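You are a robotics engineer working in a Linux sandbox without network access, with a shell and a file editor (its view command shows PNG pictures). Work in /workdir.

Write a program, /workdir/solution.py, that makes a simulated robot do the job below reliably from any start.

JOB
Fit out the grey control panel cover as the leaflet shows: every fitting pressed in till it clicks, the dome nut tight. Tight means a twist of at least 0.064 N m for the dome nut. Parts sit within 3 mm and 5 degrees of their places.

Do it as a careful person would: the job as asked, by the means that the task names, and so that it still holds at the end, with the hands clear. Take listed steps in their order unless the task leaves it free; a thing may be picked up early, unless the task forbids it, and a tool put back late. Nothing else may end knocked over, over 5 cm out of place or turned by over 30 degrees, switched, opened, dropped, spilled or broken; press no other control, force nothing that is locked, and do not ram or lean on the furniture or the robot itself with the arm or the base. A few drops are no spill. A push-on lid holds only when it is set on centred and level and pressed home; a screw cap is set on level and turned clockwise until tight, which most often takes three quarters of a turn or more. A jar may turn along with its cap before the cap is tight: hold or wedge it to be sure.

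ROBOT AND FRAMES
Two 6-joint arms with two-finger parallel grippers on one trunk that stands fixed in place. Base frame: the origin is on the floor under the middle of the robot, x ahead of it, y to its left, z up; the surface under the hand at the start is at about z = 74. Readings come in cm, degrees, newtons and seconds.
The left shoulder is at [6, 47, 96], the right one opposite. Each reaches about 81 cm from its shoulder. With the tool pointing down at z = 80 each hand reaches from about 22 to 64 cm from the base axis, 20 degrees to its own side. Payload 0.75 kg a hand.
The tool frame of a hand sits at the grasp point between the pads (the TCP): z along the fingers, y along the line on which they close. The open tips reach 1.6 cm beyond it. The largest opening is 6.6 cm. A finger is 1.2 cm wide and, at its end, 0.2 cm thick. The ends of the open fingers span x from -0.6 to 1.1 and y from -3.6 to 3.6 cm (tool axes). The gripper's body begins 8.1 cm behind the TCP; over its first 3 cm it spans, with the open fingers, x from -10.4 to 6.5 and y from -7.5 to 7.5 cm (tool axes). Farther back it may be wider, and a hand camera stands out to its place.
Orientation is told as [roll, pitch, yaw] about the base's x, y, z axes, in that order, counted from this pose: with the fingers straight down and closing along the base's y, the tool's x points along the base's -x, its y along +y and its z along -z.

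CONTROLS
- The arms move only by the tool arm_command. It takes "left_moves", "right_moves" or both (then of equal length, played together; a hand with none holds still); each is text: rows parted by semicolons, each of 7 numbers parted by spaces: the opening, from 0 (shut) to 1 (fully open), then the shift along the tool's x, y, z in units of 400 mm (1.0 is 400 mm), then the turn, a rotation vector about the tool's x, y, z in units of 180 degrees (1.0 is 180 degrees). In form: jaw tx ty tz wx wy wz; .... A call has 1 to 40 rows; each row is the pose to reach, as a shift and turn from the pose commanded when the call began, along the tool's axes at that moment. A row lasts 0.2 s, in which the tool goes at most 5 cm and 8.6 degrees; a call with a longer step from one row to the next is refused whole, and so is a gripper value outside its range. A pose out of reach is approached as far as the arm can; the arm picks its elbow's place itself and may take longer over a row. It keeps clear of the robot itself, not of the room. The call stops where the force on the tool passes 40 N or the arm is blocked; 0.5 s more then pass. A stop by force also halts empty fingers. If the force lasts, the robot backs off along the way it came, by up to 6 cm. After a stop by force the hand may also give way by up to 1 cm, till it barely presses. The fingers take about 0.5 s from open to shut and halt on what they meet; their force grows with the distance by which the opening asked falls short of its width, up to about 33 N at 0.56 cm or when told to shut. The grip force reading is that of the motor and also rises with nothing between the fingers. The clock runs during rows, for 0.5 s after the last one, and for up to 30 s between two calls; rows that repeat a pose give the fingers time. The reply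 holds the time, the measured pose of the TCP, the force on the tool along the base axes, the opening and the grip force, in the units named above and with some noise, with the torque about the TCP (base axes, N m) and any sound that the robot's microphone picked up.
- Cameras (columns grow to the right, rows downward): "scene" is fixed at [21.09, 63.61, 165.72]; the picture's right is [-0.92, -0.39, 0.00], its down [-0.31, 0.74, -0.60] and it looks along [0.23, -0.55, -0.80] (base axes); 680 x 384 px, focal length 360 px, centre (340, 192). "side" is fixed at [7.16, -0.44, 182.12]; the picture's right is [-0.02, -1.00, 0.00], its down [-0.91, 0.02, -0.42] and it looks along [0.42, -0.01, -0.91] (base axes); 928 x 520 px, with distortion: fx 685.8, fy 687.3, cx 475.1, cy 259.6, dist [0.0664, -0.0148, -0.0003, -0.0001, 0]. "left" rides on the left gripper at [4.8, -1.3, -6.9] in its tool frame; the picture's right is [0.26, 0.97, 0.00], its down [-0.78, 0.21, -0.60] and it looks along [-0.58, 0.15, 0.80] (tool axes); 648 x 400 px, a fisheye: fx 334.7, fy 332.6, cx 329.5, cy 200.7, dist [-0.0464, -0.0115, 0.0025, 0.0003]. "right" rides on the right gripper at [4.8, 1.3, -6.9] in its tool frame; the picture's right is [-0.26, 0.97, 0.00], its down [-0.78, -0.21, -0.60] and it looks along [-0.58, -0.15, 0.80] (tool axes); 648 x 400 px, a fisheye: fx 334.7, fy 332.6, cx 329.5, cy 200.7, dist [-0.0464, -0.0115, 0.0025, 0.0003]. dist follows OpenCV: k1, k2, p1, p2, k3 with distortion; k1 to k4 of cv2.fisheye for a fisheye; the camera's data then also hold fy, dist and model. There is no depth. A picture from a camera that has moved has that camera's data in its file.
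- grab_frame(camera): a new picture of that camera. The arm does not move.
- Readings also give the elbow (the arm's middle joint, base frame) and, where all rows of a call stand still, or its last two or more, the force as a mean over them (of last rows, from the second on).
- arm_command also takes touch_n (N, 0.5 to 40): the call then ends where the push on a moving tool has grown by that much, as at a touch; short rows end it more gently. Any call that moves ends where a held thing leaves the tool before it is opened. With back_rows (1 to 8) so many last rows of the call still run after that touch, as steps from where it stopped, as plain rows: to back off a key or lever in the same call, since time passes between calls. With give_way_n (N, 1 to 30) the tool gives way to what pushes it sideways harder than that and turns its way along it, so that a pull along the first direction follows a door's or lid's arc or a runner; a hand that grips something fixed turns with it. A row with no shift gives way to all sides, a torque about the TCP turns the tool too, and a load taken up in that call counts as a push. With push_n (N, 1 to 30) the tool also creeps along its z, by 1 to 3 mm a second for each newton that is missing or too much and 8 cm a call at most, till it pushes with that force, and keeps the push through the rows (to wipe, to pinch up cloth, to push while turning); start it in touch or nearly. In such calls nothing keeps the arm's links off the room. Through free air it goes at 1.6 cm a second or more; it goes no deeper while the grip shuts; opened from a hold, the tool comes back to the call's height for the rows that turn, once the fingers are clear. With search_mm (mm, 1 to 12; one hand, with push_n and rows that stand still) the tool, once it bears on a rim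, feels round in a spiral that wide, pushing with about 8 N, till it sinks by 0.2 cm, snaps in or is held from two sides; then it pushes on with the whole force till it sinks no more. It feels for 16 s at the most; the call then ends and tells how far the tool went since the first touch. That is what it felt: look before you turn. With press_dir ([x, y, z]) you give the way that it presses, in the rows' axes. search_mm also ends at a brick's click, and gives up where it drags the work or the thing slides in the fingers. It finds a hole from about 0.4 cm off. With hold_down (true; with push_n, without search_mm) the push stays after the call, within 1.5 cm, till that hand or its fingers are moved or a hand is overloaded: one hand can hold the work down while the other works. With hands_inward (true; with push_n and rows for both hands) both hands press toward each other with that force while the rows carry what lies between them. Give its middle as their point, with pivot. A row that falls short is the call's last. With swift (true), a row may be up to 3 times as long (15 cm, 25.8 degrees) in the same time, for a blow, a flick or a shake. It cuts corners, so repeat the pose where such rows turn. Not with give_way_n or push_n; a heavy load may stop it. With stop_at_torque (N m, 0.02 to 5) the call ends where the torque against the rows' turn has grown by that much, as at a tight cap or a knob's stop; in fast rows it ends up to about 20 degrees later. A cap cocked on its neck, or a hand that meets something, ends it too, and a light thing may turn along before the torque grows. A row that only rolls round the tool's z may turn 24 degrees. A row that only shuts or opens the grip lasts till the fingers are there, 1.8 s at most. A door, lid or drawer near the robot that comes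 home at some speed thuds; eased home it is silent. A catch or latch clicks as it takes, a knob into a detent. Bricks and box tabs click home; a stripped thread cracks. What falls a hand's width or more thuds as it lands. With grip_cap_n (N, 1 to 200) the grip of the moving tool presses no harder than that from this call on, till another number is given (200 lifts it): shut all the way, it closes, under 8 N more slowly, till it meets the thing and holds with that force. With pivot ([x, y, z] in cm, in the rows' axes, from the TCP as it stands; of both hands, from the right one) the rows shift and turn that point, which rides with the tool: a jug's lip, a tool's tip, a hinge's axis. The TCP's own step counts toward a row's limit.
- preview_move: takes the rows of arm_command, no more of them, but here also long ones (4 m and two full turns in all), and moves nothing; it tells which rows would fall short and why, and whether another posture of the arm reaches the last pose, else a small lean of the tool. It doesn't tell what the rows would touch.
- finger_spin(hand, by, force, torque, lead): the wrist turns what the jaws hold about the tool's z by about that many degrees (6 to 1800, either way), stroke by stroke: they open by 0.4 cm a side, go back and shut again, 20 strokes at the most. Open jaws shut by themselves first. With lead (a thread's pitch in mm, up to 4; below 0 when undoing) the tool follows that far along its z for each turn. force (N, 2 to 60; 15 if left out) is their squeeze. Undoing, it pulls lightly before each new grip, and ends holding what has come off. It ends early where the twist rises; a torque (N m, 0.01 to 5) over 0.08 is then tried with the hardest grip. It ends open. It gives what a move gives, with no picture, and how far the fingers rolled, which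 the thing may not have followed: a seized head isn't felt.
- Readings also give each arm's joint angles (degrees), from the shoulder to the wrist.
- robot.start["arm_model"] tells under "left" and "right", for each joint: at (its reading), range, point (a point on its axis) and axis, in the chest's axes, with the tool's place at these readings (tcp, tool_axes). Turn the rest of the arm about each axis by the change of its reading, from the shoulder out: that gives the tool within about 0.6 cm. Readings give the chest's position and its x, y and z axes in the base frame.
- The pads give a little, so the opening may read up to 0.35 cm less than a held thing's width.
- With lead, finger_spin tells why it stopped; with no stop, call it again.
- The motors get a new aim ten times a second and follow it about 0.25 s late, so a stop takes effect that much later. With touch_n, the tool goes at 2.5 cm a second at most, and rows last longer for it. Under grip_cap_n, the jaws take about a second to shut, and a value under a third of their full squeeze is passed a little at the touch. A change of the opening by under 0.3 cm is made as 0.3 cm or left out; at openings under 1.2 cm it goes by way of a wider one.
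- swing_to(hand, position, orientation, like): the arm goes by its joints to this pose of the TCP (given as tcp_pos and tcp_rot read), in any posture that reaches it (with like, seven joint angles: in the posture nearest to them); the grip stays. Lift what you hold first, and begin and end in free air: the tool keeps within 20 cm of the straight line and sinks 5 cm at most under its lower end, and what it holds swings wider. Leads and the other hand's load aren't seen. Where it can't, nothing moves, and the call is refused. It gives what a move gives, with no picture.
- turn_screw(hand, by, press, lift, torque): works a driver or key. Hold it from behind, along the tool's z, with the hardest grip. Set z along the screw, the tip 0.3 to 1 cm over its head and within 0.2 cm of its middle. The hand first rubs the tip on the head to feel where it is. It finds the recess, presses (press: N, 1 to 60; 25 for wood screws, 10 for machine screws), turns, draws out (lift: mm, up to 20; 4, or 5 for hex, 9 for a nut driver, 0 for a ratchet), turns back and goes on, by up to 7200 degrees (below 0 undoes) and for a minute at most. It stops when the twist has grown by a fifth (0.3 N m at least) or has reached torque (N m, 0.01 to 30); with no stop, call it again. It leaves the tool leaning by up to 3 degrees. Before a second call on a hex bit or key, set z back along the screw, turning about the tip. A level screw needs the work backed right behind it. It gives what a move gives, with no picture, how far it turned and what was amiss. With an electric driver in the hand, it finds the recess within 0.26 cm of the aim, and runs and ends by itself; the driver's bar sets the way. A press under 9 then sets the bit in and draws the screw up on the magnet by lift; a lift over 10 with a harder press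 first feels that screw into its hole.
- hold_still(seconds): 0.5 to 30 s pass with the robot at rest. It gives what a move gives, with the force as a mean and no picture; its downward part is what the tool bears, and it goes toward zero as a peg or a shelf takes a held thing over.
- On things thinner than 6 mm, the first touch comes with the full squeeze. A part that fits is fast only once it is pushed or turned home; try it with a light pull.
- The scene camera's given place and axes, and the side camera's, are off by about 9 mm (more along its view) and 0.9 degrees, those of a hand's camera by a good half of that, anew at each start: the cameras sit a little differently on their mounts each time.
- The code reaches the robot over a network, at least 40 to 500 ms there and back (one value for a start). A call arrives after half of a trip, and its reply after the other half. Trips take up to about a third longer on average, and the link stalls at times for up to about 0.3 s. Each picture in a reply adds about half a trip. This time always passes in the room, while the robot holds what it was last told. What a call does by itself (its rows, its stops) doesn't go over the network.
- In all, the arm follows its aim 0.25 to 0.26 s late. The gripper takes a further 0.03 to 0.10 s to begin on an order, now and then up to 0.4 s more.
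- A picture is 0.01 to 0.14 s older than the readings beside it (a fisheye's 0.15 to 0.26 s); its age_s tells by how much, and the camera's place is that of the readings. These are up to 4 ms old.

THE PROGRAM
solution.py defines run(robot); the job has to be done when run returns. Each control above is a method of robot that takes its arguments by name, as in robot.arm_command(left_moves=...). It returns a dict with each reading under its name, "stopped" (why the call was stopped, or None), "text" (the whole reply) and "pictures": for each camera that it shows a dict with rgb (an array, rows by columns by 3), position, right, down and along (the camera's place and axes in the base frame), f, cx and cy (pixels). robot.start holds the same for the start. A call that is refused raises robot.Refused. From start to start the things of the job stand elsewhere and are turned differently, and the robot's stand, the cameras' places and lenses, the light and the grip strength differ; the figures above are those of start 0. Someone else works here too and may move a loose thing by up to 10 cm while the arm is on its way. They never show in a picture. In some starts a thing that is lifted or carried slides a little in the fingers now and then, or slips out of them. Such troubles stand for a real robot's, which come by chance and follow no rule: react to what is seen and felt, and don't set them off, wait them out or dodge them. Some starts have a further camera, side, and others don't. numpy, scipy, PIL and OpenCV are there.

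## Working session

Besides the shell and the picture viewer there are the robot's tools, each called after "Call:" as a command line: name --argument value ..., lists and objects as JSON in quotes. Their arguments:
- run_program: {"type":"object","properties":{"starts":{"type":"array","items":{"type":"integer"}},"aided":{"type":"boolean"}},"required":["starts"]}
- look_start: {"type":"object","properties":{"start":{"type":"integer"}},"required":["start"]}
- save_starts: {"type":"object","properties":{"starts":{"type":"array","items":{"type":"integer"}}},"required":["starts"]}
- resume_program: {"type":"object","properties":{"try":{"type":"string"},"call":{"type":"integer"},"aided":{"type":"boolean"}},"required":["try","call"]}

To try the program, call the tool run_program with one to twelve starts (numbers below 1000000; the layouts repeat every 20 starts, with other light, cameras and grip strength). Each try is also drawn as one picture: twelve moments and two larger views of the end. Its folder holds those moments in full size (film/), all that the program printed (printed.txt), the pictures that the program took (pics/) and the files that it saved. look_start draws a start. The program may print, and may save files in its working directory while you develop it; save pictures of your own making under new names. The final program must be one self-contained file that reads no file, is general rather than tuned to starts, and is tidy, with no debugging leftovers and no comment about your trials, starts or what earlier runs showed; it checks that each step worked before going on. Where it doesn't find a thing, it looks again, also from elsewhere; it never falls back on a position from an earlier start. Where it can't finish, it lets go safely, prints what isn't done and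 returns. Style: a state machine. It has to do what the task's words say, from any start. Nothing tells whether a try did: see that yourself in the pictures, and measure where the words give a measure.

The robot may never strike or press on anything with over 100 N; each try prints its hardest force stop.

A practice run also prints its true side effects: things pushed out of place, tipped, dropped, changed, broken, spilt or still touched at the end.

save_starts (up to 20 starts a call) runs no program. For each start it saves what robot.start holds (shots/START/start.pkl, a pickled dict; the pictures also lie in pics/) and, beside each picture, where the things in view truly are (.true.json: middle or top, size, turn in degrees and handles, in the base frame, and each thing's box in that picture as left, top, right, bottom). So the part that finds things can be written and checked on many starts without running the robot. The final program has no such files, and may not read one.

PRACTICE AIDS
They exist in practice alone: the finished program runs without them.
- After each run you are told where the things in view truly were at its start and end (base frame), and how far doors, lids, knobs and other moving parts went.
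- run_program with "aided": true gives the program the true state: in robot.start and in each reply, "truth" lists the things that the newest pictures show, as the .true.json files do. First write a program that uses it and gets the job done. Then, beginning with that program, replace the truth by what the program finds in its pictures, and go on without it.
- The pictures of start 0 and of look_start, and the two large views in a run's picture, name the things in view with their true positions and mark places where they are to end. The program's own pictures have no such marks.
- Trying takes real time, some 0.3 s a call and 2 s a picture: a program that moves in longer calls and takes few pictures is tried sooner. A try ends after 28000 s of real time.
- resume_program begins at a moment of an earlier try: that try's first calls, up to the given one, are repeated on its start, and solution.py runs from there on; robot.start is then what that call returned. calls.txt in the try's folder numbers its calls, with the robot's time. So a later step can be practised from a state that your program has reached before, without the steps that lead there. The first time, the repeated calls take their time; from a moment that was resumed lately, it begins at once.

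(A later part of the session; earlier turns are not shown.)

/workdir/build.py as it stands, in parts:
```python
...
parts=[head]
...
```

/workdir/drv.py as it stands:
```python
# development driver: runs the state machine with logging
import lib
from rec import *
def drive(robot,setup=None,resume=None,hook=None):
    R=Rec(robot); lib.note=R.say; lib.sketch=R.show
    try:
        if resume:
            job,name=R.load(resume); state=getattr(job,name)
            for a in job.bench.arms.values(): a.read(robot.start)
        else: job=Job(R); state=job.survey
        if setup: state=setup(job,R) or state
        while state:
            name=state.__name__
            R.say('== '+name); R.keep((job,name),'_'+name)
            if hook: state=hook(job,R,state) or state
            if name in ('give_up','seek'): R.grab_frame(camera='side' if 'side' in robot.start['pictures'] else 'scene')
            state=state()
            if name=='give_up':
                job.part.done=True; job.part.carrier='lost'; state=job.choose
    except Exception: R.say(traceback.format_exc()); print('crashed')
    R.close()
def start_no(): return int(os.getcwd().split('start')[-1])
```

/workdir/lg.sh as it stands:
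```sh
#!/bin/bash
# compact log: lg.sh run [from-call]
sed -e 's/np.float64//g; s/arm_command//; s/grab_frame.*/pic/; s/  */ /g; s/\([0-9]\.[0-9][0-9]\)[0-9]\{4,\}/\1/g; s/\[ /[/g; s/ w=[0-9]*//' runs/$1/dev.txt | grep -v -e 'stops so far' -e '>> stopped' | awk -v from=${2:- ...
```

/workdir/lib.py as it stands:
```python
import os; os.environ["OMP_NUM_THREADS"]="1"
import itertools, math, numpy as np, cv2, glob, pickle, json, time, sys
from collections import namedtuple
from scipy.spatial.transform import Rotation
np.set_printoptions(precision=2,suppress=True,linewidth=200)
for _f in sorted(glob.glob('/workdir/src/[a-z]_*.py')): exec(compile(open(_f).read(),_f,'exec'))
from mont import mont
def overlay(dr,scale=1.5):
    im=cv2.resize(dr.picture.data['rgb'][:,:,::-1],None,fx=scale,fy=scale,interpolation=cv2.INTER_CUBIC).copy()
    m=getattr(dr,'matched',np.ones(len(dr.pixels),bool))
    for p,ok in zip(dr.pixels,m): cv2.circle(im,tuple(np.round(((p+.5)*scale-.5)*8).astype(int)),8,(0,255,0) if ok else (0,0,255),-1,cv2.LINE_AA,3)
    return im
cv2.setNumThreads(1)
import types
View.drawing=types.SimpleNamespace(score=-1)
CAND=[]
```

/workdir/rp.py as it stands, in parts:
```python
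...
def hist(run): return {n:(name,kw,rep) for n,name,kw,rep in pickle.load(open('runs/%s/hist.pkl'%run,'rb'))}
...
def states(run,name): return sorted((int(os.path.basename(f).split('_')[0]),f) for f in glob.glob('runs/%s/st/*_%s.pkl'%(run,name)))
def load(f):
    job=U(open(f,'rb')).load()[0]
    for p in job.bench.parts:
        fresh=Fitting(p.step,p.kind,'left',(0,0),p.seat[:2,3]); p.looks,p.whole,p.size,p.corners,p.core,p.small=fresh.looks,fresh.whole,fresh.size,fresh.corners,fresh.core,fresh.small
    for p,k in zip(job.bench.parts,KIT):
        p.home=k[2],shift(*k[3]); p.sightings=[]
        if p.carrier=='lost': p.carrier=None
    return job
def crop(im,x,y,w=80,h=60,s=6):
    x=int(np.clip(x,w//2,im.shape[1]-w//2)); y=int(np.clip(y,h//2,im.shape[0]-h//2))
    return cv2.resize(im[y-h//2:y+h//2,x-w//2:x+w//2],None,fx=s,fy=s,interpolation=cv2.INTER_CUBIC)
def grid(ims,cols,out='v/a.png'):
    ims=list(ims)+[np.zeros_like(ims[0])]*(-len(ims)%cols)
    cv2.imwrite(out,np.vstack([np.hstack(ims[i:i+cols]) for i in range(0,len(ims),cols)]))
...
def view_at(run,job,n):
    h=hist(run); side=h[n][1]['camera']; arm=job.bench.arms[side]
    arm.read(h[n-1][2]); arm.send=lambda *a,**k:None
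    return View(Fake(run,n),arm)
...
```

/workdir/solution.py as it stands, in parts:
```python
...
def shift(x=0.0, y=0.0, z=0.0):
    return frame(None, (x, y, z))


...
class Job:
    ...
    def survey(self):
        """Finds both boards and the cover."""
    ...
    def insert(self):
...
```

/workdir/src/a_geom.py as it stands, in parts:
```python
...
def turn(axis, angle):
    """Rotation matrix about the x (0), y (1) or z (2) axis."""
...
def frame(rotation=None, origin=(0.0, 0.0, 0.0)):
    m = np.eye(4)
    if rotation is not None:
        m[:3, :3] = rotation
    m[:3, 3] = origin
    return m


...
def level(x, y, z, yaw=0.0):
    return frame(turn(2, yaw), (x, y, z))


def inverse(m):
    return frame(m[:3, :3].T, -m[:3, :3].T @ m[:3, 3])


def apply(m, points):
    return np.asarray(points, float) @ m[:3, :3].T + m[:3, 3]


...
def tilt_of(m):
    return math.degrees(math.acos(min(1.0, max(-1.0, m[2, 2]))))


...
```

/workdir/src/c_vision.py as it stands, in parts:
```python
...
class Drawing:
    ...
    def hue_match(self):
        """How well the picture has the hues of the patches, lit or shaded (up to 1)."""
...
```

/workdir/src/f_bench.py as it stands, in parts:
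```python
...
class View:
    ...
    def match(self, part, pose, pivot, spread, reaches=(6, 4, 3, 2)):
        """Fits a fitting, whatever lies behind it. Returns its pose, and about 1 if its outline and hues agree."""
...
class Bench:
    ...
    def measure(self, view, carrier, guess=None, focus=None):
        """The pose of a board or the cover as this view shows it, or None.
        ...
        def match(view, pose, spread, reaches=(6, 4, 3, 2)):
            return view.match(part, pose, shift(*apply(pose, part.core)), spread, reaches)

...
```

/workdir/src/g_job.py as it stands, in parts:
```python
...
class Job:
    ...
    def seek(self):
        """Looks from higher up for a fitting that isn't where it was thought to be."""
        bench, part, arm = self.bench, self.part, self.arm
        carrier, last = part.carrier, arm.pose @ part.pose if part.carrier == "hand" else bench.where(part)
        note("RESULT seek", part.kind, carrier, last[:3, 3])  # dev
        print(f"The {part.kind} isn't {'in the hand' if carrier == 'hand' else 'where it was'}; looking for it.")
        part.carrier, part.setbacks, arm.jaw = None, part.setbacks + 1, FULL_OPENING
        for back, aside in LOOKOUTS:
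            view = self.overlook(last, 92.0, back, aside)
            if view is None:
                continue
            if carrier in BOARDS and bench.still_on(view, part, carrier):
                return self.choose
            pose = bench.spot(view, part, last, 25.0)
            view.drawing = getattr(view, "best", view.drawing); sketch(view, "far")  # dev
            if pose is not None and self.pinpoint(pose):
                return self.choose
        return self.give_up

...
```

View /workdir/v/a.png

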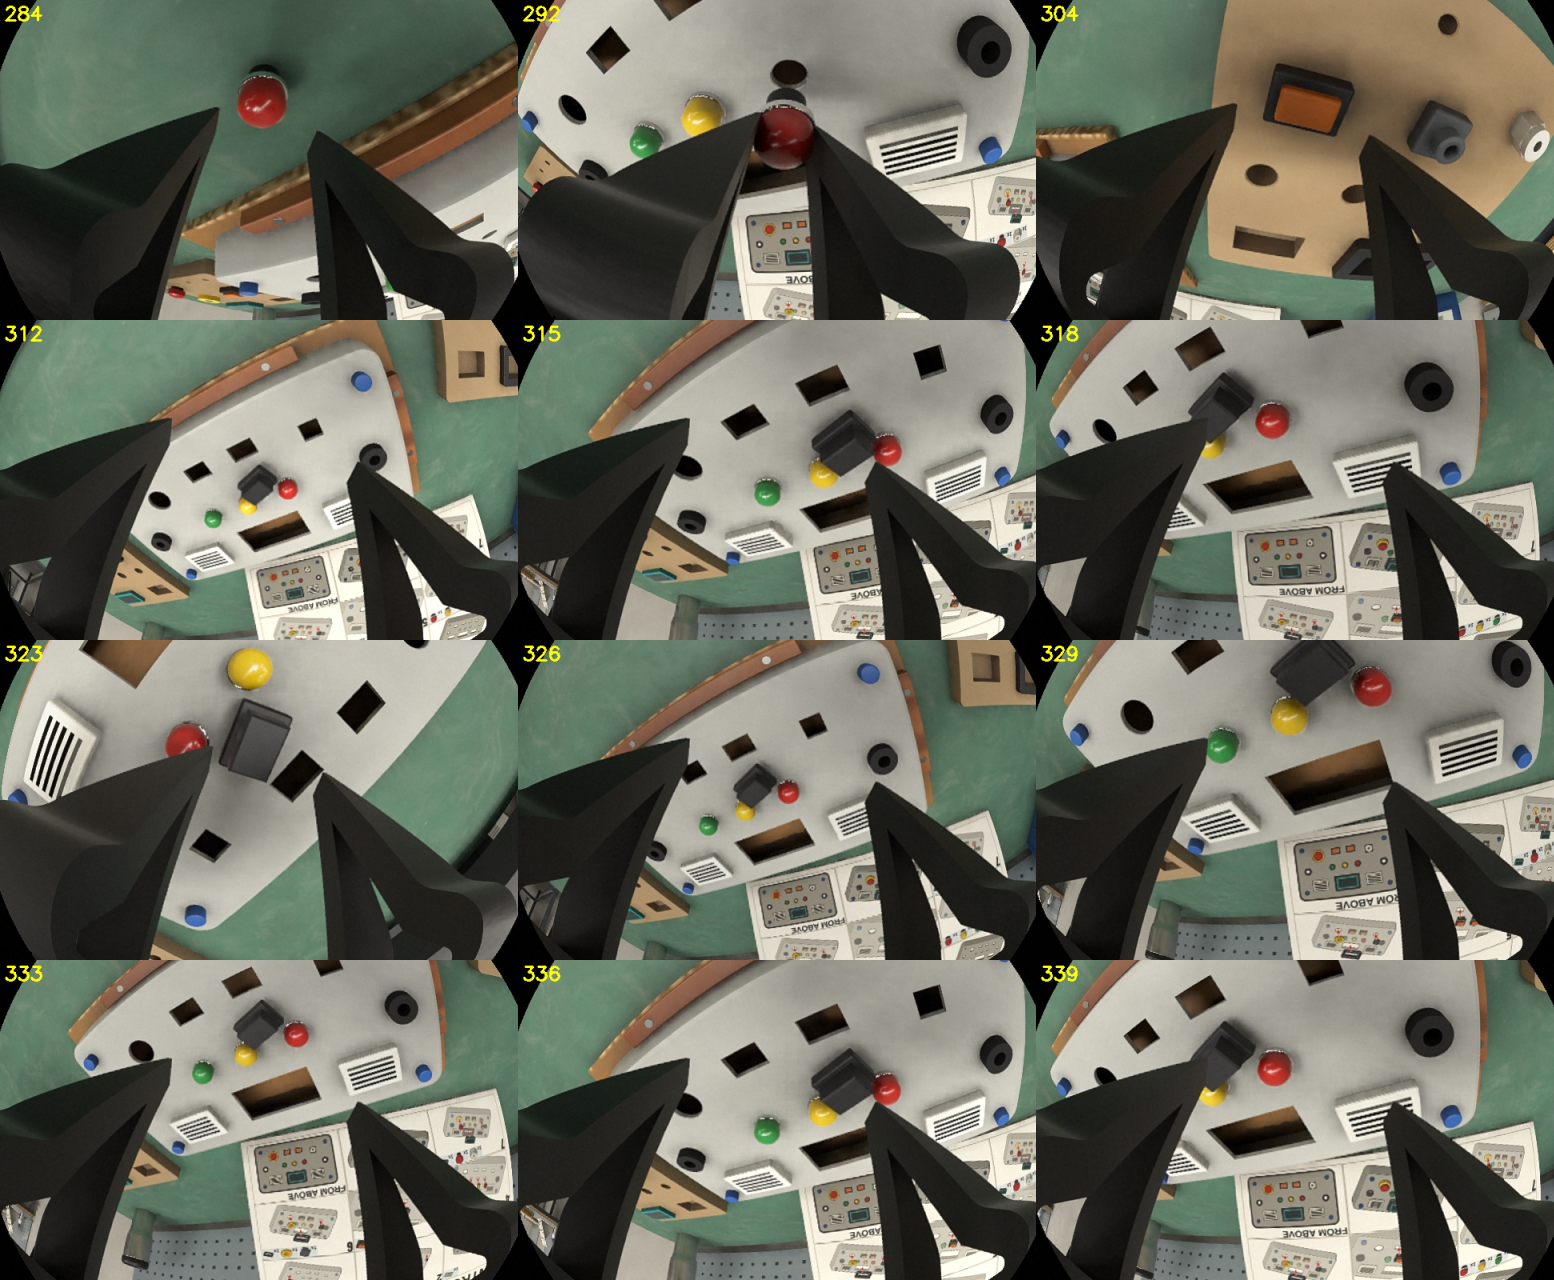

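View /workdir/v/b.png

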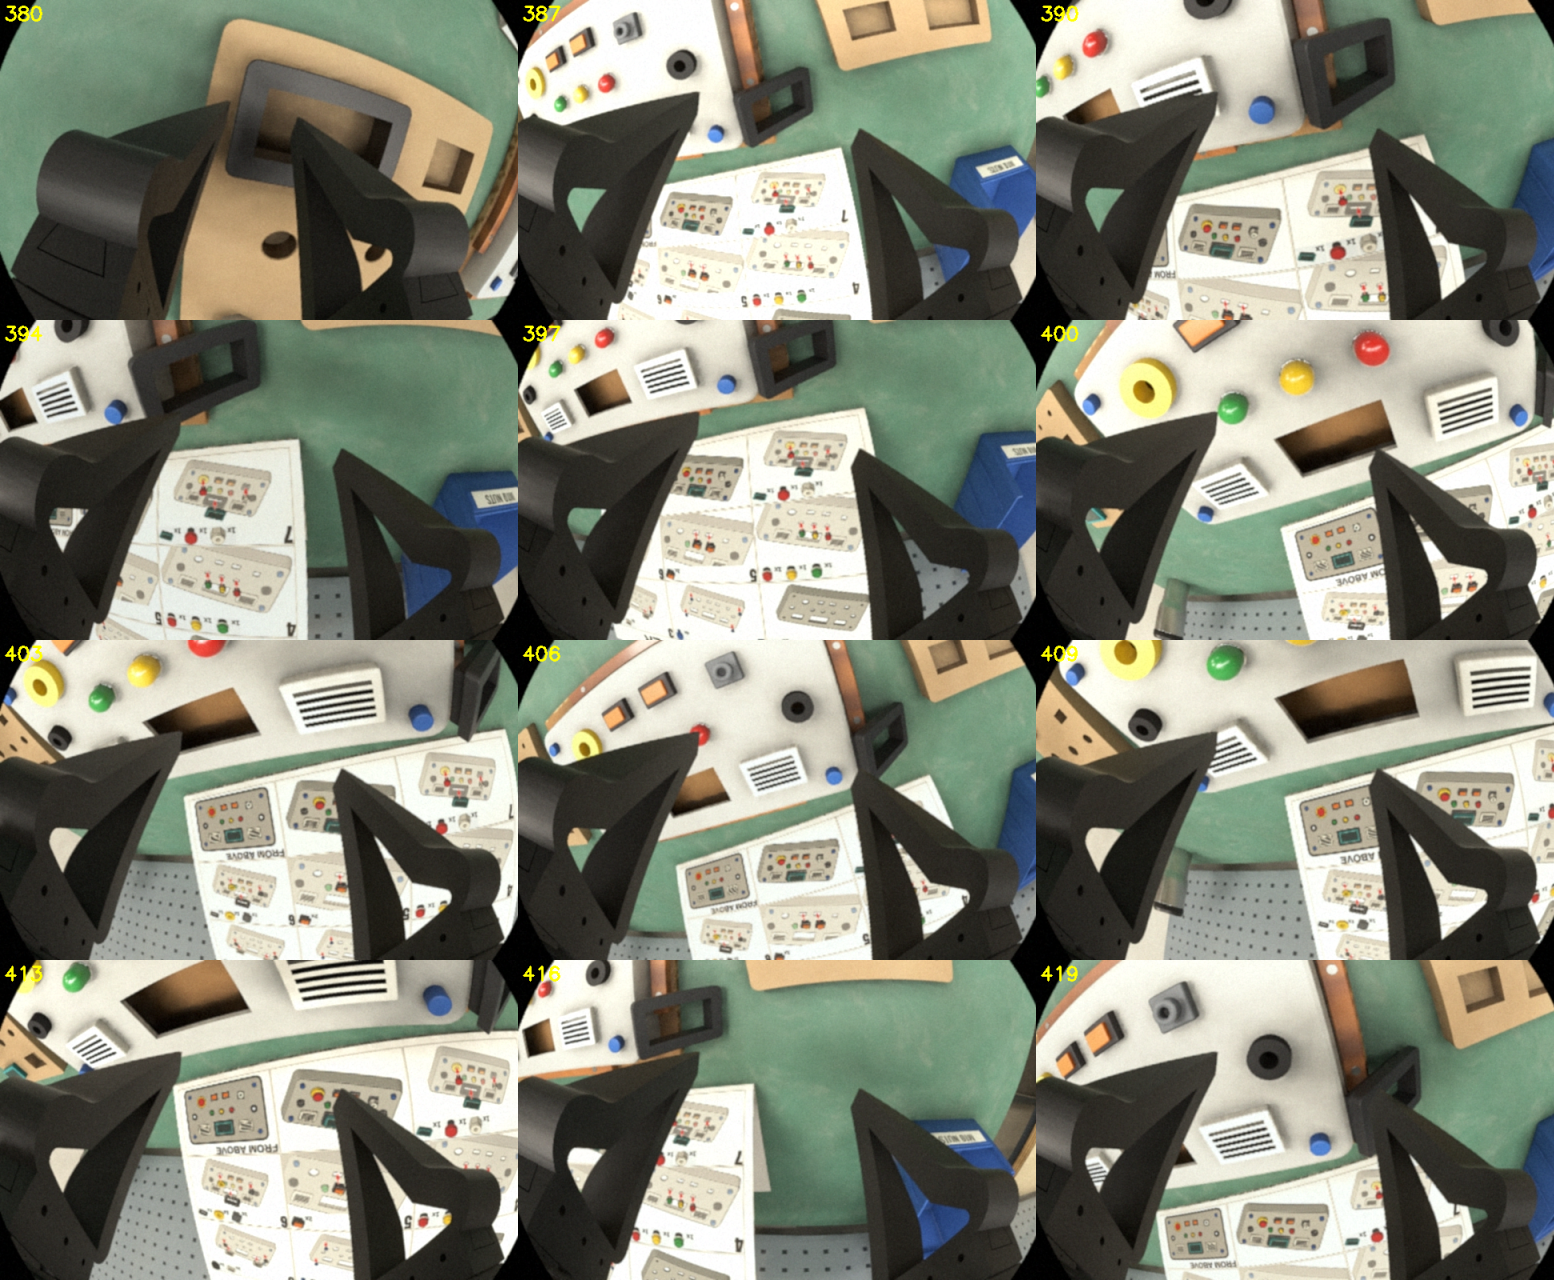

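```bash
cd /workdir && for d in runs/0[2-5]*_start*; do n=$(grep -c "isn't in the hand" $d/printed.txt 2>/dev/null); [ "$n" != "0" ] && echo "$d $(grep -h "isn't in the hand\|Not fitted\|All fit" $d/printed.txt | sed 's/; looking for it.//' | tr '\n' ' ' | cut -c1-200)"; done; echo; cat dropx.py; ls runs | cut -d_ -f1 | uniq -c | tr '\n' ' '
```

```text
runs/045_start258 The window isn't in the hand All fittings are in and the dome nut is tight. 
runs/053_start277 The key isn't in the hand Not fitted: key, key, gland, bezel, collar, nut, stop button, window. 
runs/053_start281 The bezel isn't in the hand Not fitted: bezel, nut, stop button, window. 

import sys; sys.path.insert(0,'/workdir')
from drv import *
NAME={'rivet':'push rivet','grille':'vent grille','grommet':'rubber grommet','key':'push key','gland':'cable gland','bezel':'display bezel','collar':'stop collar'}
def hook(job,R,state):
    part,arm=job.part,job.arm
    if state.__name__=='seek':
        def seek():
            last=arm.pose@part.pose if part.carrier=='hand' else job.bench.where(part)
            nxt=job.seek(); name=NAME.get(part.kind,'lamp lens' if 'lamp' in part.kind else '')
            T=[x for x in R.hist[-1][3].get('truth',[]) if x['name']==name and math.dist(x['centre'][:2],last[:2,3])<25]
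            c=apply(job.bench.where(part),(0,0,(part.size.height-part.size.peg)/2)) if part.carrier else last[:3,3]
            R.say('RESULT truth',nxt.__name__,c,sorted([(round(math.dist(x['centre'],c),1),x['centre'],x['tilt']) for x in T])[:2])
            return nxt
        return seek
    if state.__name__!='carry' or getattr(part,'dropped',0): return
    def drop():
        part.dropped=1
        rng=np.random.default_rng(R.n+start_no()); frac=rng.uniform(0.12,0.5); info={}
        def cmd(**kw):
            key=arm.side+'_moves'; rows=kw[key].split(';')
            k=info['k']=int(frac*len(rows))
            kw[key]=';'.join(r if i<k else ' '.join(['%.4f'%min(1,(arm.opening0+0.8)/FULL_OPENING)]+r.split()[1:]) for i,r in enumerate(rows[:k+3]))
            raise StopIteration(R.__getattr__('arm_command')(**kw))
        arm.opening0=arm.opening
        R.arm_command=cmd
        try: job.carry()
        except StopIteration as e: rep=e.args[0]
        del R.arm_command
        arm.read(rep)
        kw=R.hist[-1][2]; last=np.array(kw[arm.side+'_moves'].split(';')[-1].split()[1:],float)*(40,40,40,180,180,180)
        arm.aim=arm.joints+SAG if rep['stopped'] else backward(arm.side,forward(arm.side,job.aim0)@from_twist(last))
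        R.say('RESULT DROP',part.kind,(arm.pose@part.pose)[:3,3],'row',info['k'])
        return job.seek
    job.aim0=job.arm.aim
    return drop
def run(robot): drive(robot,hook=hook)
      1 002       1 003       3 004       1 005       1 006       1 007       6 008       6 009       1 010       1 011       1 012       1 013       1 014       1 015       8 016       2 017       1 018       1 019       1 020       1 021       1 022       1 023       1 024       1 025       1 026       1 027      12 028       1 029       3 030       4 031       4 032       4 033      12 034       1 035       1 036       4 037       1 038       1 039       1 040       1 041       1 042       1 043      12 044      12 045       1 046       6 047       1 048       1 049       1 050       1 051      12 052      12 053 
```

```bash
cd /workdir && for d in runs/03[0-36]_start*; do echo "$d drops $(grep -c 'RESULT DROP' $d/dev.txt) giveups $(grep -h 'GIVE UP' $d/dev.txt | awk '{print $4,$5}' | tr '\n' ';') $(grep -o '^#[0-9]* t=[0-9.]* w=[0-9]*' $d/dev.txt | tail -1)"; done; nproc; free -g | head -2; grep -h "RESULT truth" runs/03[0-36]_start*/dev.txt | sed 's/np.float64//g' | cut -c1-130 | awk 'NR%3==0' | head -50
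```

```text
runs/030_start121 drops 19 giveups  #203 t=461.5 w=330
runs/030_start126 drops 19 giveups  #210 t=487.1 w=361
runs/030_start132 drops 19 giveups  #211 t=417.6 w=315
runs/031_start140 drops  giveups  
runs/031_start143 drops  giveups  
runs/031_start144 drops  giveups  
runs/031_start158 drops  giveups  
runs/032_start104 drops 19 giveups rivet cover;rivet table;grille None;grommet cover;grommet None;red lamp;key table;stop button; #1082 t=2269.7 w=2101
runs/032_start121 drops 19 giveups rivet table;rivet table;rivet table;grille table;grommet table;green lamp;red lamp;key cover; #1367 t=2926.6 w=2489
runs/032_start126 drops 19 giveups bezel None;stop button;window cover; #1188 t=2602.1 w=2207
runs/032_start132 drops 19 giveups rivet table;grommet table;green lamp;red lamp;key table;gland None;bezel None;nut table;window cover; #1342 t=2792.8 w=2457
runs/033_start125 drops 19 giveups rivet None;grille None;stop button; #881 t=1774.6 w=1868
runs/033_start129 drops 19 giveups grille table;yellow lamp;red lamp;window None; #1216 t=2836.2 w=2971
runs/033_start131 drops 19 giveups rivet table;red lamp;gland None;nut cover; #1217 t=2661.7 w=2780
runs/033_start136 drops 19 giveups gland None;stop button;nut cover; #1386 t=3096.7 w=3186
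runs/036_start0 drops  giveups  
2
               total        used        free      shared  buff/cache   available
Mem:               3           0           3           0           0           3
    RESULT truth choose [ 41.18 -22.97  76.26] [(1.1, [41.2, -22.6, 77.3], 180), (8.2, [39.6, -31.0, 76.0], 0)]
    RESULT truth choose [ 52.93 -18.47  73.89] [(1.1, [52.9, -18.0, 74.9], 180)]
    RESULT truth give_up [53.18 22.18 85.72] [(16.1, [50.5, 34.8, 76.1], 132)]
    RESULT truth give_up [32.81  2.76 77.67] [(15.8, [18.2, 8.3, 75.0], 96), (20.0, [52.6, 0.6, 79.4], 0)]
    RESULT truth choose [36.38 35.94 76.76] [(0.8, [36.3, 36.6, 77.2], 30)]
    RESULT truth choose [ 47.54 -17.73  76.54] []
    RESULT truth choose [42.42 33.46 77.14] []
    RESULT truth choose [ 39.36 -21.74  76.39] [(0.8, [39.9, -22.3, 76.7], 46), (5.9, [39.5, -27.6, 76.0], 0)]
    RESULT truth choose [ 47.08 -29.82  76.86] [(0.4, [47.3, -30.1, 77.0], 92)]
    RESULT truth choose [58.41 15.44 80.76] [(0.9, [59.1, 15.2, 80.2], 0)]
    RESULT truth choose [45.95 27.22 75.01] [(0.7, [46.6, 27.0, 75.0], 96), (29.0, [58.8, 1.2, 76.2], 96)]
    RESULT truth choose [38.86 33.52 76.39] [(1.1, [39.8, 33.5, 76.9], 35)]
    RESULT truth choose [48.17 13.46 79.69] [(0.9, [48.5, 13.6, 80.5], 34)]
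    RESULT truth choose [60.96 29.7  75.3 ] [(0.7, [61.6, 29.5, 75.1], 1)]
    RESULT truth choose [33.81  2.33 75.17] []
    RESULT truth choose [42.33 33.93 77.4 ] [(1.0, [41.4, 34.4, 77.3], 0), (23.4, [61.0, 19.9, 79.1], 0)]
    RESULT truth choose [ 44.99 -10.89  79.36] [(1.1, [44.9, -10.3, 80.3], 180)]
    RESULT truth choose [53.4  -9.17 79.54] [(0.7, [53.4, -8.5, 79.4], 0)]
    RESULT truth choose [43.95 35.36 77.02] [(1.2, [43.0, 36.1, 77.2], 96), (7.5, [51.2, 33.7, 76.4], 0)]
    RESULT truth choose [47.69 30.32 77.62] [(1.0, [46.9, 31.0, 77.5], 0)]
    RESULT truth choose [46.88 35.4  77.9 ] [(1.1, [46.0, 36.0, 77.7], 0)]
    RESULT truth choose [ 41.17 -28.55  76.71] []
    RESULT truth choose [48.01 29.48 77.12] [(0.8, [48.8, 29.4, 77.0], 92), (7.2, [47.5, 36.6, 76.0], 0)]
    RESULT truth choose [ 55.47 -16.48  74.78] [(0.3, [55.7, -16.7, 74.8], 92), (9.7, [61.1, -9.8, 79.1], 0)]
    RESULT truth choose [63.78 29.68 77.59] [(0.7, [64.3, 29.5, 77.2], 0), (34.5, [58.8, -4.4, 79.2], 0)]
    RESULT truth choose [64.3  30.31 77.36] [(0.5, [64.7, 30.1, 77.6], 0), (14.2, [75.8, 22.3, 75.0], 96)]
    RESULT truth choose [52.56 32.52 78.97] [(1.8, [53.1, 32.0, 77.3], 118), (30.7, [47.0, 2.3, 79.2], 1)]
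    RESULT truth choose [51.04 38.96 78.19] [(1.5, [51.9, 38.7, 77.0], 18)]
    RESULT truth give_up [59.13  5.75 84.68] [(15.4, [70.9, 8.2, 75.0], 180)]
    RESULT truth choose [ 48.36 -35.76  77.33] []
    RESULT truth choose [ 38.49 -18.3   75.06] [(0.9, [39.3, -18.2, 74.8], 92), (9.1, [35.6, -26.9, 76.0], 0)]
    RESULT truth give_up [ 57.42 -14.98  85.68] [(10.7, [60.8, -16.3, 75.6], 32)]
    RESULT truth choose [46.87 42.47 76.97] [(0.4, [47.1, 42.8, 76.8], 35)]
    RESULT truth choose [ 46.26 -25.38  76.44] [(0.8, [47.0, -25.2, 76.4], 0)]
    RESULT truth choose [39.72 38.11 77.81] [(0.4, [40.0, 38.4, 77.7], 0)]
    RESULT truth give_up [ 35.61 -33.51  85.23] []
    RESULT truth choose [42.97 30.6  77.41] [(0.4, [43.3, 30.8, 77.3], 0), (6.6, [39.1, 35.8, 76.0], 0)]
    RESULT truth choose [ 46.13 -33.31  75.98] [(0.5, [46.6, -33.1, 76.0], 0)]
    RESULT truth choose [56.65 38.2  77.31] [(0.6, [57.1, 38.6, 77.2], 0)]
    RESULT truth choose [44.47 46.83 76.89] [(6.1, [49.3, 43.1, 77.2], 96)]
    RESULT truth choose [ 56.08 -32.75  76.96] [(5.3, [61.1, -34.4, 77.2], 96)]
    RESULT truth choose [ 56.08 -32.74  76.91] [(5.3, [61.1, -34.4, 77.2], 96)]
    RESULT truth choose [ 56.1  -32.73  76.91] [(5.3, [61.1, -34.4, 77.2], 96)]
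    RESULT truth choose [46.28 32.27 77.57] [(0.5, [46.7, 32.6, 77.5], 0), (30.0, [47.2, 2.3, 79.2], 1)]
    RESULT truth choose [ 56.55 -38.32  77.02] [(0.6, [57.1, -38.0, 77.0], 0)]
    RESULT truth give_up [58.06  4.62 80.21] []
    RESULT truth choose [28.71 44.89 74.8 ] [(0.6, [29.3, 44.7, 74.8], 92)]
    RESULT truth choose [ 29.18 -26.01  75.16] [(0.3, [29.2, -26.3, 75.1], 180), (3.3, [32.3, -27.0, 75.1], 180)]
    RESULT truth choose [54.08 33.09 77.27] [(0.7, [54.6, 32.7, 77.2], 0)]
    RESULT truth choose [45.63 35.02 76.55] [(0.6, [46.1, 34.7, 76.4], 0)]grep: runs/031_start140/dev.txt: No such file or directory
grep: runs/031_start140/dev.txt: No such file or directory
grep: runs/031_start140/dev.txt: No such file or directory
grep: runs/031_start143/dev.txt: No such file or directory
grep: runs/031_start143/dev.txt: No such file or directory
grep: runs/031_start143/dev.txt: No such file or directory
grep: runs/031_start144/dev.txt: No such file or directory
grep: runs/031_start144/dev.txt: No such file or directory
grep: runs/031_start144/dev.txt: No such file or directory
grep: runs/031_start158/dev.txt: No such file or directory
grep: runs/031_start158/dev.txt: No such file or directory
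grep: runs/031_start158/dev.txt: No such file or directory
grep: runs/036_start0/dev.txt: No such file or directory
grep: runs/036_start0/dev.txt: No such file or directory
grep: runs/036_start0/dev.txt: No such file or directory
```

```bash
cd /workdir && sed -n '225,236p' runs/053_start277/calls.txt; echo; sed -n '326,346p' runs/053_start281/calls.txt; head -3 runs/053_start281/calls.txt; cat runs/053_start277/pics/312_left.json; echo; cat ed.py; tail -5 runs.txt | cut -c1-300
```

```text
225 456.4 s arm_command
226 457.3 s arm_command
227 457.4 s grab_frame
228 459.1 s arm_command
229 460.1 s arm_command
230 461.2 s arm_command
231 462.5 s arm_command
232 469.2 s arm_command
233 470.1 s arm_command
234 470.3 s grab_frame
235 471.6 s arm_command
236 473.9 s arm_command

326 674.5 s arm_command
327 683.3 s arm_command
328 687.2 s arm_command
329 688.2 s arm_command
330 688.4 s grab_frame
331 689.8 s arm_command
332 691.2 s arm_command
333 692.5 s arm_command
334 697.5 s arm_command
335 706.7 s arm_command
336 707.6 s arm_command
337 707.9 s grab_frame
338 713.5 s arm_command
339 714.4 s arm_command
340 714.7 s grab_frame
341 718.6 s arm_command
342 719.6 s arm_command
343 719.8 s grab_frame
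344 725.5 s arm_command
345 726.5 s arm_command
346 726.7 s grab_frame
1 3.9 s arm_command
2 6.9 s arm_command
3 7.8 s arm_command
{"position": [37.12, 15.86, 101.16], "right": [0.4873, 0.8733, 0.0089], "down": [0.7069, -0.4004, 0.5831], "along": [0.5127, -0.2778, -0.8124], "f": 334.7, "cx": 329.5, "cy": 200.7, "fy": 332.6, "dist": [-0.0464, -0.0115, 0.0025, 0.0003], "model": "fisheye", "age_s": 0.224}
def sub(f,a,b):
    f='/workdir/src/'+f; s=open(f).read(); assert s.count(a)==1,(f,a,s.count(a))
    open(f,'w').write(s.replace(a,b))
037_start200 037_start204 037_start212 037_start218 028_start104 028_start105 028_start106 028_start108 028_start111 028_start112 028_start113 028_start114 028_start115 028_start116 028_start119
```

```bash
cd /workdir && cp -r src bak/src_053 && cat > sol_res.py <<'E'
import sys; sys.path.insert(0,'/workdir')
from drv import *
# resumes a try of the final program just after a drop: surveys afresh, then seeks the lost part
CASES={277:(11,(50,9,84),lambda i,p:i<11), 281:(14,(59,24,85),lambda i,p:i<16 and i!=14)}
def run(robot):
    def setup(job,R):
        idx,last,done=CASES[start_no()]
        for i,p in enumerate(job.bench.parts):
            if done(i,p): p.done=True; p.carrier='cover'; p.pose=p.seat
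        part=job.part=job.bench.parts[idx]; part.carrier=None
        job.survey()
        part.carrier='table'; part.pose=shift(*last)
        return job.seek
    def hook(job,R,state):
        if job.part is not None and job.bench.parts[CASES[start_no()][0]].done: return lambda: None
    drive(robot,setup=setup,hook=hook)
E
cp sol_res.py solution.py
```

```text
(no output)
```

Call:
resume_program --try "053_start277" --call 267 --aided true

```text
start 277: the program ran to its end; ended at 725 s after 64 calls; force stops 0; side effects: none; picture: runs/054_start277/film.png
truly, at the start (base frame, cm): stop collar middle [60.1, -37.4, 76.2], turned -89.0 degrees; display bezel middle [51.9, 45.9, 76.2], turned -103.0 degrees; vent grille middle [49.6, 35.7, 76.2], turned -103.0 degrees; vent grille middle [68.0, -25.1, 76.2], turned -89.0 degrees; lamp lens middle [60.9, -23.7, 76.4], turned -89.0 degrees; lamp lens middle [42.4, 35.7, 76.4], turned -103.0 degrees; lamp lens middle [43.6, 41.1, 76.4], turned -103.0 degrees; push key middle [37.5, 37.9, 76.2], turned -103.0 degrees; push key middle [55.7, -24.8, 76.2], turned -89.0 degrees; rubber grommet middle [45.2, 47.9, 76.2], turned -103.0 degrees; rubber grommet middle [61.0, -29.7, 76.2], turned -89.0 degrees; cable gland middle [38.5, 44.3, 76.5], turned -103.0 degrees; push rivet middle [32.5, 38.5, 76.0], turned -103.0 degrees; push rivet middle [33.4, 43.4, 76.0], turned -103.0 degrees; push rivet middle [50.7, -24.3, 76.0], turned -89.0 degrees; push rivet middle [50.7, -29.3, 76.0], turned -89.0 degrees
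truly, at the end (base frame, cm): stop collar middle [59.9, -37.5, 76.2], turned -89.0 degrees; display bezel middle [51.9, 45.9, 76.2], turned -103.0 degrees; vent grille middle [58.6, 14.6, 79.2], turned -90.0 degrees; vent grille middle [58.6, -4.4, 79.2], turned -90.0 degrees; lamp lens middle [52.6, 9.6, 79.4], turned -32.0 degrees; lamp lens middle [52.6, 5.1, 79.4], turned -124.0 degrees; lamp lens middle [52.6, 0.6, 79.4], turned -160.0 degrees; push key middle [50.4, 7.4, 80.5], turned -71.0 degrees; push key middle [55.4, -24.9, 76.2], turned -89.0 degrees; rubber grommet middle [53.2, 18.6, 79.3], turned -140.0 degrees; rubber grommet middle [53.2, -8.4, 79.3], turned -73.0 degrees; cable gland middle [38.5, 44.3, 76.5], turned -103.0 degrees; push rivet middle [61.0, 19.9, 79.1], turned -69.0 degrees; push rivet middle [45.4, 19.9, 79.1], turned -129.0 degrees; push rivet middle [61.0, -9.7, 79.1], turned -78.0 degrees; push rivet middle [45.4, -9.7, 79.1], turned -70.0 degrees
The key isn't where it was; looking for it.
```

Call:
resume_program --try "053_start281" --call 335 --aided true

```text
start 281: the program ran to its end; ended at 858 s after 67 calls; force stops 0; side effects: none; picture: runs/055_start281/film.png
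truly, at the start (base frame, cm): stop collar middle [47.5, -37.1, 76.2], turned -98.0 degrees; display bezel middle [50.0, 46.8, 76.2], turned -79.0 degrees; vent grille middle [52.0, 36.5, 76.2], turned -79.0 degrees; vent grille middle [57.2, -26.2, 76.2], turned -98.0 degrees; lamp lens middle [50.5, -23.7, 76.4], turned -98.0 degrees; lamp lens middle [45.5, 33.6, 76.4], turned -79.0 degrees; lamp lens middle [44.4, 39.0, 76.4], turned -79.0 degrees; push key middle [40.1, 33.6, 76.2], turned -79.0 degrees; push key middle [45.1, -24.0, 76.2], turned -98.0 degrees; rubber grommet middle [43.0, 45.9, 76.2], turned -79.0 degrees; rubber grommet middle [49.6, -29.7, 76.2], turned -98.0 degrees; cable gland middle [38.4, 39.9, 76.5], turned -79.0 degrees; push rivet middle [35.3, 32.1, 76.0], turned -79.0 degrees; push rivet middle [34.1, 37.0, 76.0], turned -79.0 degrees; push rivet middle [40.2, -22.7, 76.0], turned -98.0 degrees; push rivet middle [39.5, -27.7, 76.0], turned -98.0 degrees
truly, at the end (base frame, cm): stop collar middle [48.1, -4.1, 79.2], turned -87.0 degrees; display bezel middle [58.7, 4.9, 79.2], turned -90.0 degrees; vent grille middle [58.7, 14.4, 79.2], turned -90.0 degrees; vent grille middle [58.7, -4.6, 79.2], turned -91.0 degrees; lamp lens middle [52.7, 9.5, 79.4], turned -50.0 degrees; lamp lens middle [52.7, 5.0, 79.4], turned -100.0 degrees; lamp lens middle [52.7, 0.5, 79.4], turned -90.0 degrees; push key middle [47.1, 7.6, 79.2], turned -90.0 degrees; push key middle [47.1, 2.3, 79.2], turned -90.0 degrees; rubber grommet middle [53.3, 18.4, 79.3], turned -108.0 degrees; rubber grommet middle [53.3, -8.6, 79.3], turned -72.0 degrees; cable gland middle [48.1, 14.0, 79.6], turned -90.0 degrees; push rivet middle [61.1, 19.7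, 79.1], turned -79.0 degrees; push rivet middle [45.5, 19.8, 79.1], turned -91.0 degrees; push rivet middle [61.1, -9.9, 79.1], turned -78.0 degrees; push rivet middle [45.5, -9.8, 79.1], turned -90.0 degrees
The bezel isn't where it was; looking for it.
```

```bash
cd /workdir; W=170 ./lg.sh 054_start277 | grep -v '^#' | head -70; echo ------; W=170 ./lg.sh 055_start281 | grep -v '^#' | head -60
```

```text
 find right 0.94 [0. 0. 0. 0. 67.62 -25.71 76.19 0.02 0. 0. 0. 0. ]
 find cover 0.97 [0. 0. 0. 0. 67.57 -25.79 76.16 0.13 53.38 4.69 79.28 -1.03]
 find cover 0.97 [0. 0. 0. 0. 67.56 -25.74 76.16 0.15 53.35 4.73 79.28 -1.01]
 find left 0.93 [50. 35.31 76.25 -14. 67.6 -25.84 76.15 0.04 53.44 4.66 79.26 -1.12]
 == seek
 RESULT seek key table [50. 9. 84.]
 spot [50.39 6.97 80.6 ] 0 0.31 0.54 0.69
 spot [50.13 7.29 80.96] 64 0.38 0.51 0.63
 spot [50.72 6.71 80.19] 6 0.27 0.49 0.62
 attitudes 147:0.40(-0.1) 94:0.35(-0.1) 119:0.38(-0.6) 88:0.28(0.2)
 RESULT stray [50.42 7.21 81.03] tilt 147 score 0.37 moved [0.35 -0.56 -0.26]
 spot [41.69 13.95 76.2 ] 0 0.27 0.50 0.60
 spot [40.88 14.12 77.92] 11 0.30 0.51 0.65
 spot [42.13 14.08 78.21] 73 0.22 0.56 0.61
 spot [41.86 14.43 75.62] 3 0.30 0.49 0.64
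 spot [41.94 14.44 75.8 ] 4 0.29 0.53 0.68
 attitudes 174:0.41(-0.0) 162:0.45(-0.5) 150:0.39(-1.1) 9:0.43(-2.7)
 RESULT stray [41.77 14.48 77.66] tilt 174 score 0.38 moved [-0.17 0.05 1.86]
 spot [50.74 7.36 81.15] 9 0.30 0.71 0.74
 spot [50.62 7.14 80.91] 75 0.39 0.61 0.62
 spot [50.88 6.55 80.13] 10 0.32 0.68 0.71
 spot [49.75 7.19 81.41] 10 0.25 0.62 0.62
 spot [47.56 23.15 77.55] 0 0.33 0.60 0.70
 spot [48.31 23.15 78.4 ] 70 0.29 0.60 0.63
 spot [50.18 7.2 80.82] 70 0.34 0.51 0.62
 spot [48.46 23.15 76.2 ] 0 0.33 0.49 0.60
 == give_up
 RESULT GIVE UP key None 6.57
 == choose
------
 find right 0.99 [0. 0. 0. 0. 57.28 -25.99 76.2 -7.21 0. 0. 0. 0. ]
 find cover 0.96 [0. 0. 0. 0. 57.13 -25.93 76.19 -7.25 52.76 5.26 79.25 1.04]
 find cover 0.86 [0. 0. 0. 0. 57.07 -25.84 76.18 -6.94 52.61 5.34 79.23 1.36]
 find left 0.98 [51.24 36.49 76.23 12.77 57.07 -25.84 76.17 -6.98 52.62 5.34 79.21 1.31]
 == seek
 RESULT seek bezel table [59. 24. 85.]
 spot [60.97 25.02 75. ] 0 0.47 0.56 0.78
 spot [59.36 24.83 75. ] 0 0.47 0.54 0.77
 attitudes 51:0.51(0.0) 52:0.45(-0.0) 31:0.22(0.0) 30:0.19(0.0)
 RESULT stray [58.94 26.4 77.72] tilt 51 score 0.50 moved [-0.42 1.57 2.72]
 == choose
 PLAN bezel left 20.0 Grasp(heading=270, lean=312, tip=array([0. , 0.19, 0.38]), width=5.6, cost=0.0) relay 1.4
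 == approach
 part 0.45 off [0.21 -0.37 -0.49 -0.07 0.74 -0.61]
 miss [-0.16 0.52 0.14 0.12 -0.2 1.12]
 down [-0.09 0.01 -0.09]
 == grasp
 opening 5.54 for 5.6
 slip [-0.02 -0.06 -0.15 0.09 -0.03 -0.06]
 == carry
 == stand
 held 0.49 [-0.28 -0. -0.09 -0.43 -8.4 0.03]
 held 0.56 [-0.3 0.09 -0.07 0. -8.61 0.65]
 stood [0.4 -0.27 0.34 -0.8 0.13 1.38]
 == choose
 PLAN bezel left 10.7 Grasp(heading=0, lean=20, tip=(0.26, 3.835, 0.37), width=1.29, cost=0.0) 1.4
 == approach
 part 0.59 off [-0.05 0.45 -0.01 0.01 0. 2.81]
 miss [-0.28 0.62 -0.28 0.25 0.03 -2.71]
 part 0.58 off [-0.03 0.43 -0.01 0.02 -0. 2.81]
 miss [0.16 -0.14 -0.03 -0.03 -0.03 -0.03]
 down [-0.13 0.07 -0.02]
 == grasp
 opening 1.05 for 1.29
 slip [-0.1 -0.04 -0.02 0.05 -0.28 0.01]
 == carry
 == aim
 held 0.81 [-0.08 0.01 0.16 0.58 2.64 -0.2 ]
 cover 0.80 surprise 0.6
 vs survey [-0.04 0.01 0.03 0.04 -0.02 -0.01] change [0.15 -0.03 -0.27]
 == insert
 peck [0. 0.] landed [-0. 0.1 0.11 -0.11 0.48 0.26] depth 0.89 Fz 7
 == press
 home [0.06 0.04 0.13 0.03 -0.23 0.32] [19.2 -16.2 -0.4]
 == release
 RESULT bezel False 1 []
 == push
 PUSH left 5.2 Grasp(heading=130, lean=-35, tip=array([0.32, -0.38, 1.29]), width=5.54, cost=0.0)
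 above [-0.01 -0.17 0.7 ]
 on [-0.04 -0.02 0.14] [0.9 -0.9 6.4]
 force 12 [58.26 4.96 80.56] [8.3 -7.6 15.5]
 force 18 [58.24 4.98 80.53] [16.8 -13.7 20.1]
 >> heard: snap
 force 24 [58.11 5.12 80.43] [11.4 -9.6 25.1]
 RESULT pushed bezel True
 == choose
```

```bash
cd /workdir && cat > t38.py <<'E'
from rp import *
run='054_start277'; h=hist(run)
print([(n,h[n][1]) for n in h if h[n][0]=='grab_frame'])
for n in h:
    T=[x for x in h[n][3].get('truth',[]) if x['name']=='push key' and x['centre'][2]>79.5]
    if T: print(n,T); break
print(os.listdir('runs/%s/ov'%run)); print(os.listdir('runs/%s/st'%run))
E
python3 t38.py; ls runs/054_start277/pics | head -50 | tr '\n' ' '
```

```text
[(4, {'camera': 'right'}), (7, {'camera': 'right'}), (11, {'camera': 'left'}), (14, {'camera': 'left'}), (15, {'camera': 'scene'}), (18, {'camera': 'left'}), (21, {'camera': 'left'}), (24, {'camera': 'left'}), (27, {'camera': 'left'}), (30, {'camera': 'left'}), (33, {'camera': 'left'}), (36, {'camera': 'left'}), (39, {'camera': 'left'}), (42, {'camera': 'left'}), (45, {'camera': 'left'}), (48, {'camera': 'left'}), (51, {'camera': 'left'}), (54, {'camera': 'left'}), (57, {'camera': 'left'}), (60, {'camera': 'left'}), (61, {'camera': 'scene'})]
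315_right.json 315_right.png 318_right.json 318_right.png 322_left.json 322_left.png 326_left.json 326_left.png 327_scene.json 327_scene.png 330_left.json 330_left.png 333_left.json 333_left.png 336_left.json 336_left.png 340_left.json 340_left.png 343_left.json 343_left.png 346_left.json 346_left.png 349_left.json 349_left.png 353_left.json 353_left.png 356_left.json 356_left.png 360_left.json 360_left.png 363_left.json 363_left.png 366_left.json 366_left.png 369_left.json 369_left.png 372_left.json 372_left.png 376_left.json 376_left.png 377_scene.json 377_scene.png Traceback (most recent call last):
  File "/workdir/t38.py", line 5, in <module>
    T=[x for x in h[n][3].get('truth',[]) if x['name']=='push key' and x['centre'][2]>79.5]
                  ~~~~^^^
IndexError: tuple index out of range
```

```bash
cd /workdir && cat > t38.py <<'E'
from rp import *
run='054_start277'; h=hist(run)
for n in h:
    T=[x for x in h[n][2].get('truth',[]) if x['name']=='push key' and x['centre'][2]>79.5]
    if T: print(n,T); break
print(sorted(os.listdir('runs/%s/st'%run)))
job=load(states(run,'give_up')[0][1]); part=job.part
ims=[]
for n in (18,21,24,39,42,45):
    v=view_at(run,job,n); c=job.bench.measure(v,'cover')
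    if c is None: print(n,'no cover'); continue
    rel=level(50.4-53.2,7.4-5.1,1.37)
    best=None
    for yaw in (15,25,-20,70,110,160):
        pose=c@rel@level(0,0,0,yaw)@frame(turn(1,180))
        p,s=v.match(part,pose,shift(*apply(pose,part.core)),(0.25,0.25,0.05,4,4,8))
        print(n,yaw,'%.2f'%s,'score %.2f hue %.2f'%(v.drawing.score,v.drawing.hue_match()),(inverse(c)@p)[:3,3],'%.0f'%tilt_of(p))
        if best is None or s>best[0]: best=s,v.drawing,p
    x,y=best[1].pixels.mean(0)
    raw=v.picture.data['rgb'][:,:,::-1]
    g=(255*(raw/255.)**0.55).astype(np.uint8)
    ims.append(crop(g,x,y,110,100,4)); o=overlay(best[1],4); ims.append(o[int(np.clip(y,50,350)-50)*4:,int(x-55)*4:][:400,:440])
grid(ims,4)
E
python3 t38.py
```

```text
1 [{'name': 'push key', 'centre': [50.4, 7.4, 80.5], 'size': [3.2, 2.4, 2.7], 'yaw': -71.0, 'tilt': 180, 'foot_top_z': [79.2, 81.8]}]
['014_seek.pkl', '060_give_up.pkl', '064_choose.pkl']
18 15 0.58 score 0.64 hue 0.61 [-2.87  2.33  1.37] 179
18 25 0.58 score 0.64 hue 0.61 [-2.86  2.33  1.37] 179
18 -20 0.31 score 0.35 hue 0.63 [-2.99  2.45  1.36] 179
18 70 0.20 score 0.31 hue 0.54 [-2.94  1.74  1.38] 179
18 110 0.38 score 0.44 hue 0.61 [-2.62  2.85  1.36] 178
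18 160 0.31 score 0.35 hue 0.63 [-2.99  2.45  1.36] 179
21 15 0.60 score 0.65 hue 0.63 [-2.85  2.32  1.37] 177
21 25 0.60 score 0.65 hue 0.63 [-2.85  2.32  1.37] 177
21 -20 0.32 score 0.39 hue 0.61 [-2.67  2.32  1.38] 179
21 70 0.17 score 0.24 hue 0.60 [-2.94  2.04  1.37] 179
21 110 0.43 score 0.51 hue 0.57 [-2.61  2.83  1.37] 177
21 160 0.32 score 0.39 hue 0.61 [-2.67  2.32  1.38] 179
24 15 0.61 score 0.68 hue 0.60 [-2.87  2.32  1.36] 179
24 25 0.62 score 0.69 hue 0.59 [-2.87  2.33  1.36] 178
24 -20 0.35 score 0.41 hue 0.61 [-2.62  2.62  1.36] 180
24 70 0.23 score 0.29 hue 0.62 [-2.89  2.77  1.36] 180
24 110 0.17 score 0.22 hue 0.62 [-3.11  3.04  1.35] 176
24 160 0.35 score 0.41 hue 0.61 [-2.62  2.62  1.36] 180
39 15 0.72 score 0.77 hue 0.63 [-2.88  2.35  1.37] 179
39 25 0.70 score 0.75 hue 0.63 [-2.88  2.34  1.37] 179
39 -20 0.25 score 0.29 hue 0.65 [-3.05  2.45  1.36] 179
39 70 0.29 score 0.34 hue 0.63 [-3.07  2.22  1.36] 177
39 110 0.35 score 0.38 hue 0.65 [-2.87  2.72  1.36] 180
39 160 0.25 score 0.29 hue 0.65 [-3.05  2.45  1.36] 179
42 15 0.58 score 0.64 hue 0.62 [-2.88  2.35  1.37] 179
42 25 0.62 score 0.69 hue 0.61 [-2.9   2.33  1.37] 178
42 -20 0.35 score 0.40 hue 0.63 [-2.81  2.6   1.36] 178
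42 70 0.34 score 0.41 hue 0.60 [-2.6   2.76  1.36] 179
42 110 0.32 score 0.38 hue 0.61 [-2.63  2.31  1.37] 178
42 160 0.35 score 0.40 hue 0.63 [-2.81  2.6   1.36] 178
45 15 0.65 score 0.69 hue 0.64 [-2.86  2.33  1.36] 179
45 25 0.65 score 0.69 hue 0.64 [-2.86  2.33  1.36] 179
45 -20 0.43 score 0.48 hue 0.63 [-2.67  2.36  1.38] 179
45 70 0.25 score 0.30 hue 0.62 [-2.9   2.24  1.37] 180
45 110 0.40 score 0.48 hue 0.59 [-2.61  2.84  1.37] 178
45 160 0.43 score 0.48 hue 0.63 [-2.67  2.36  1.38] 179
```

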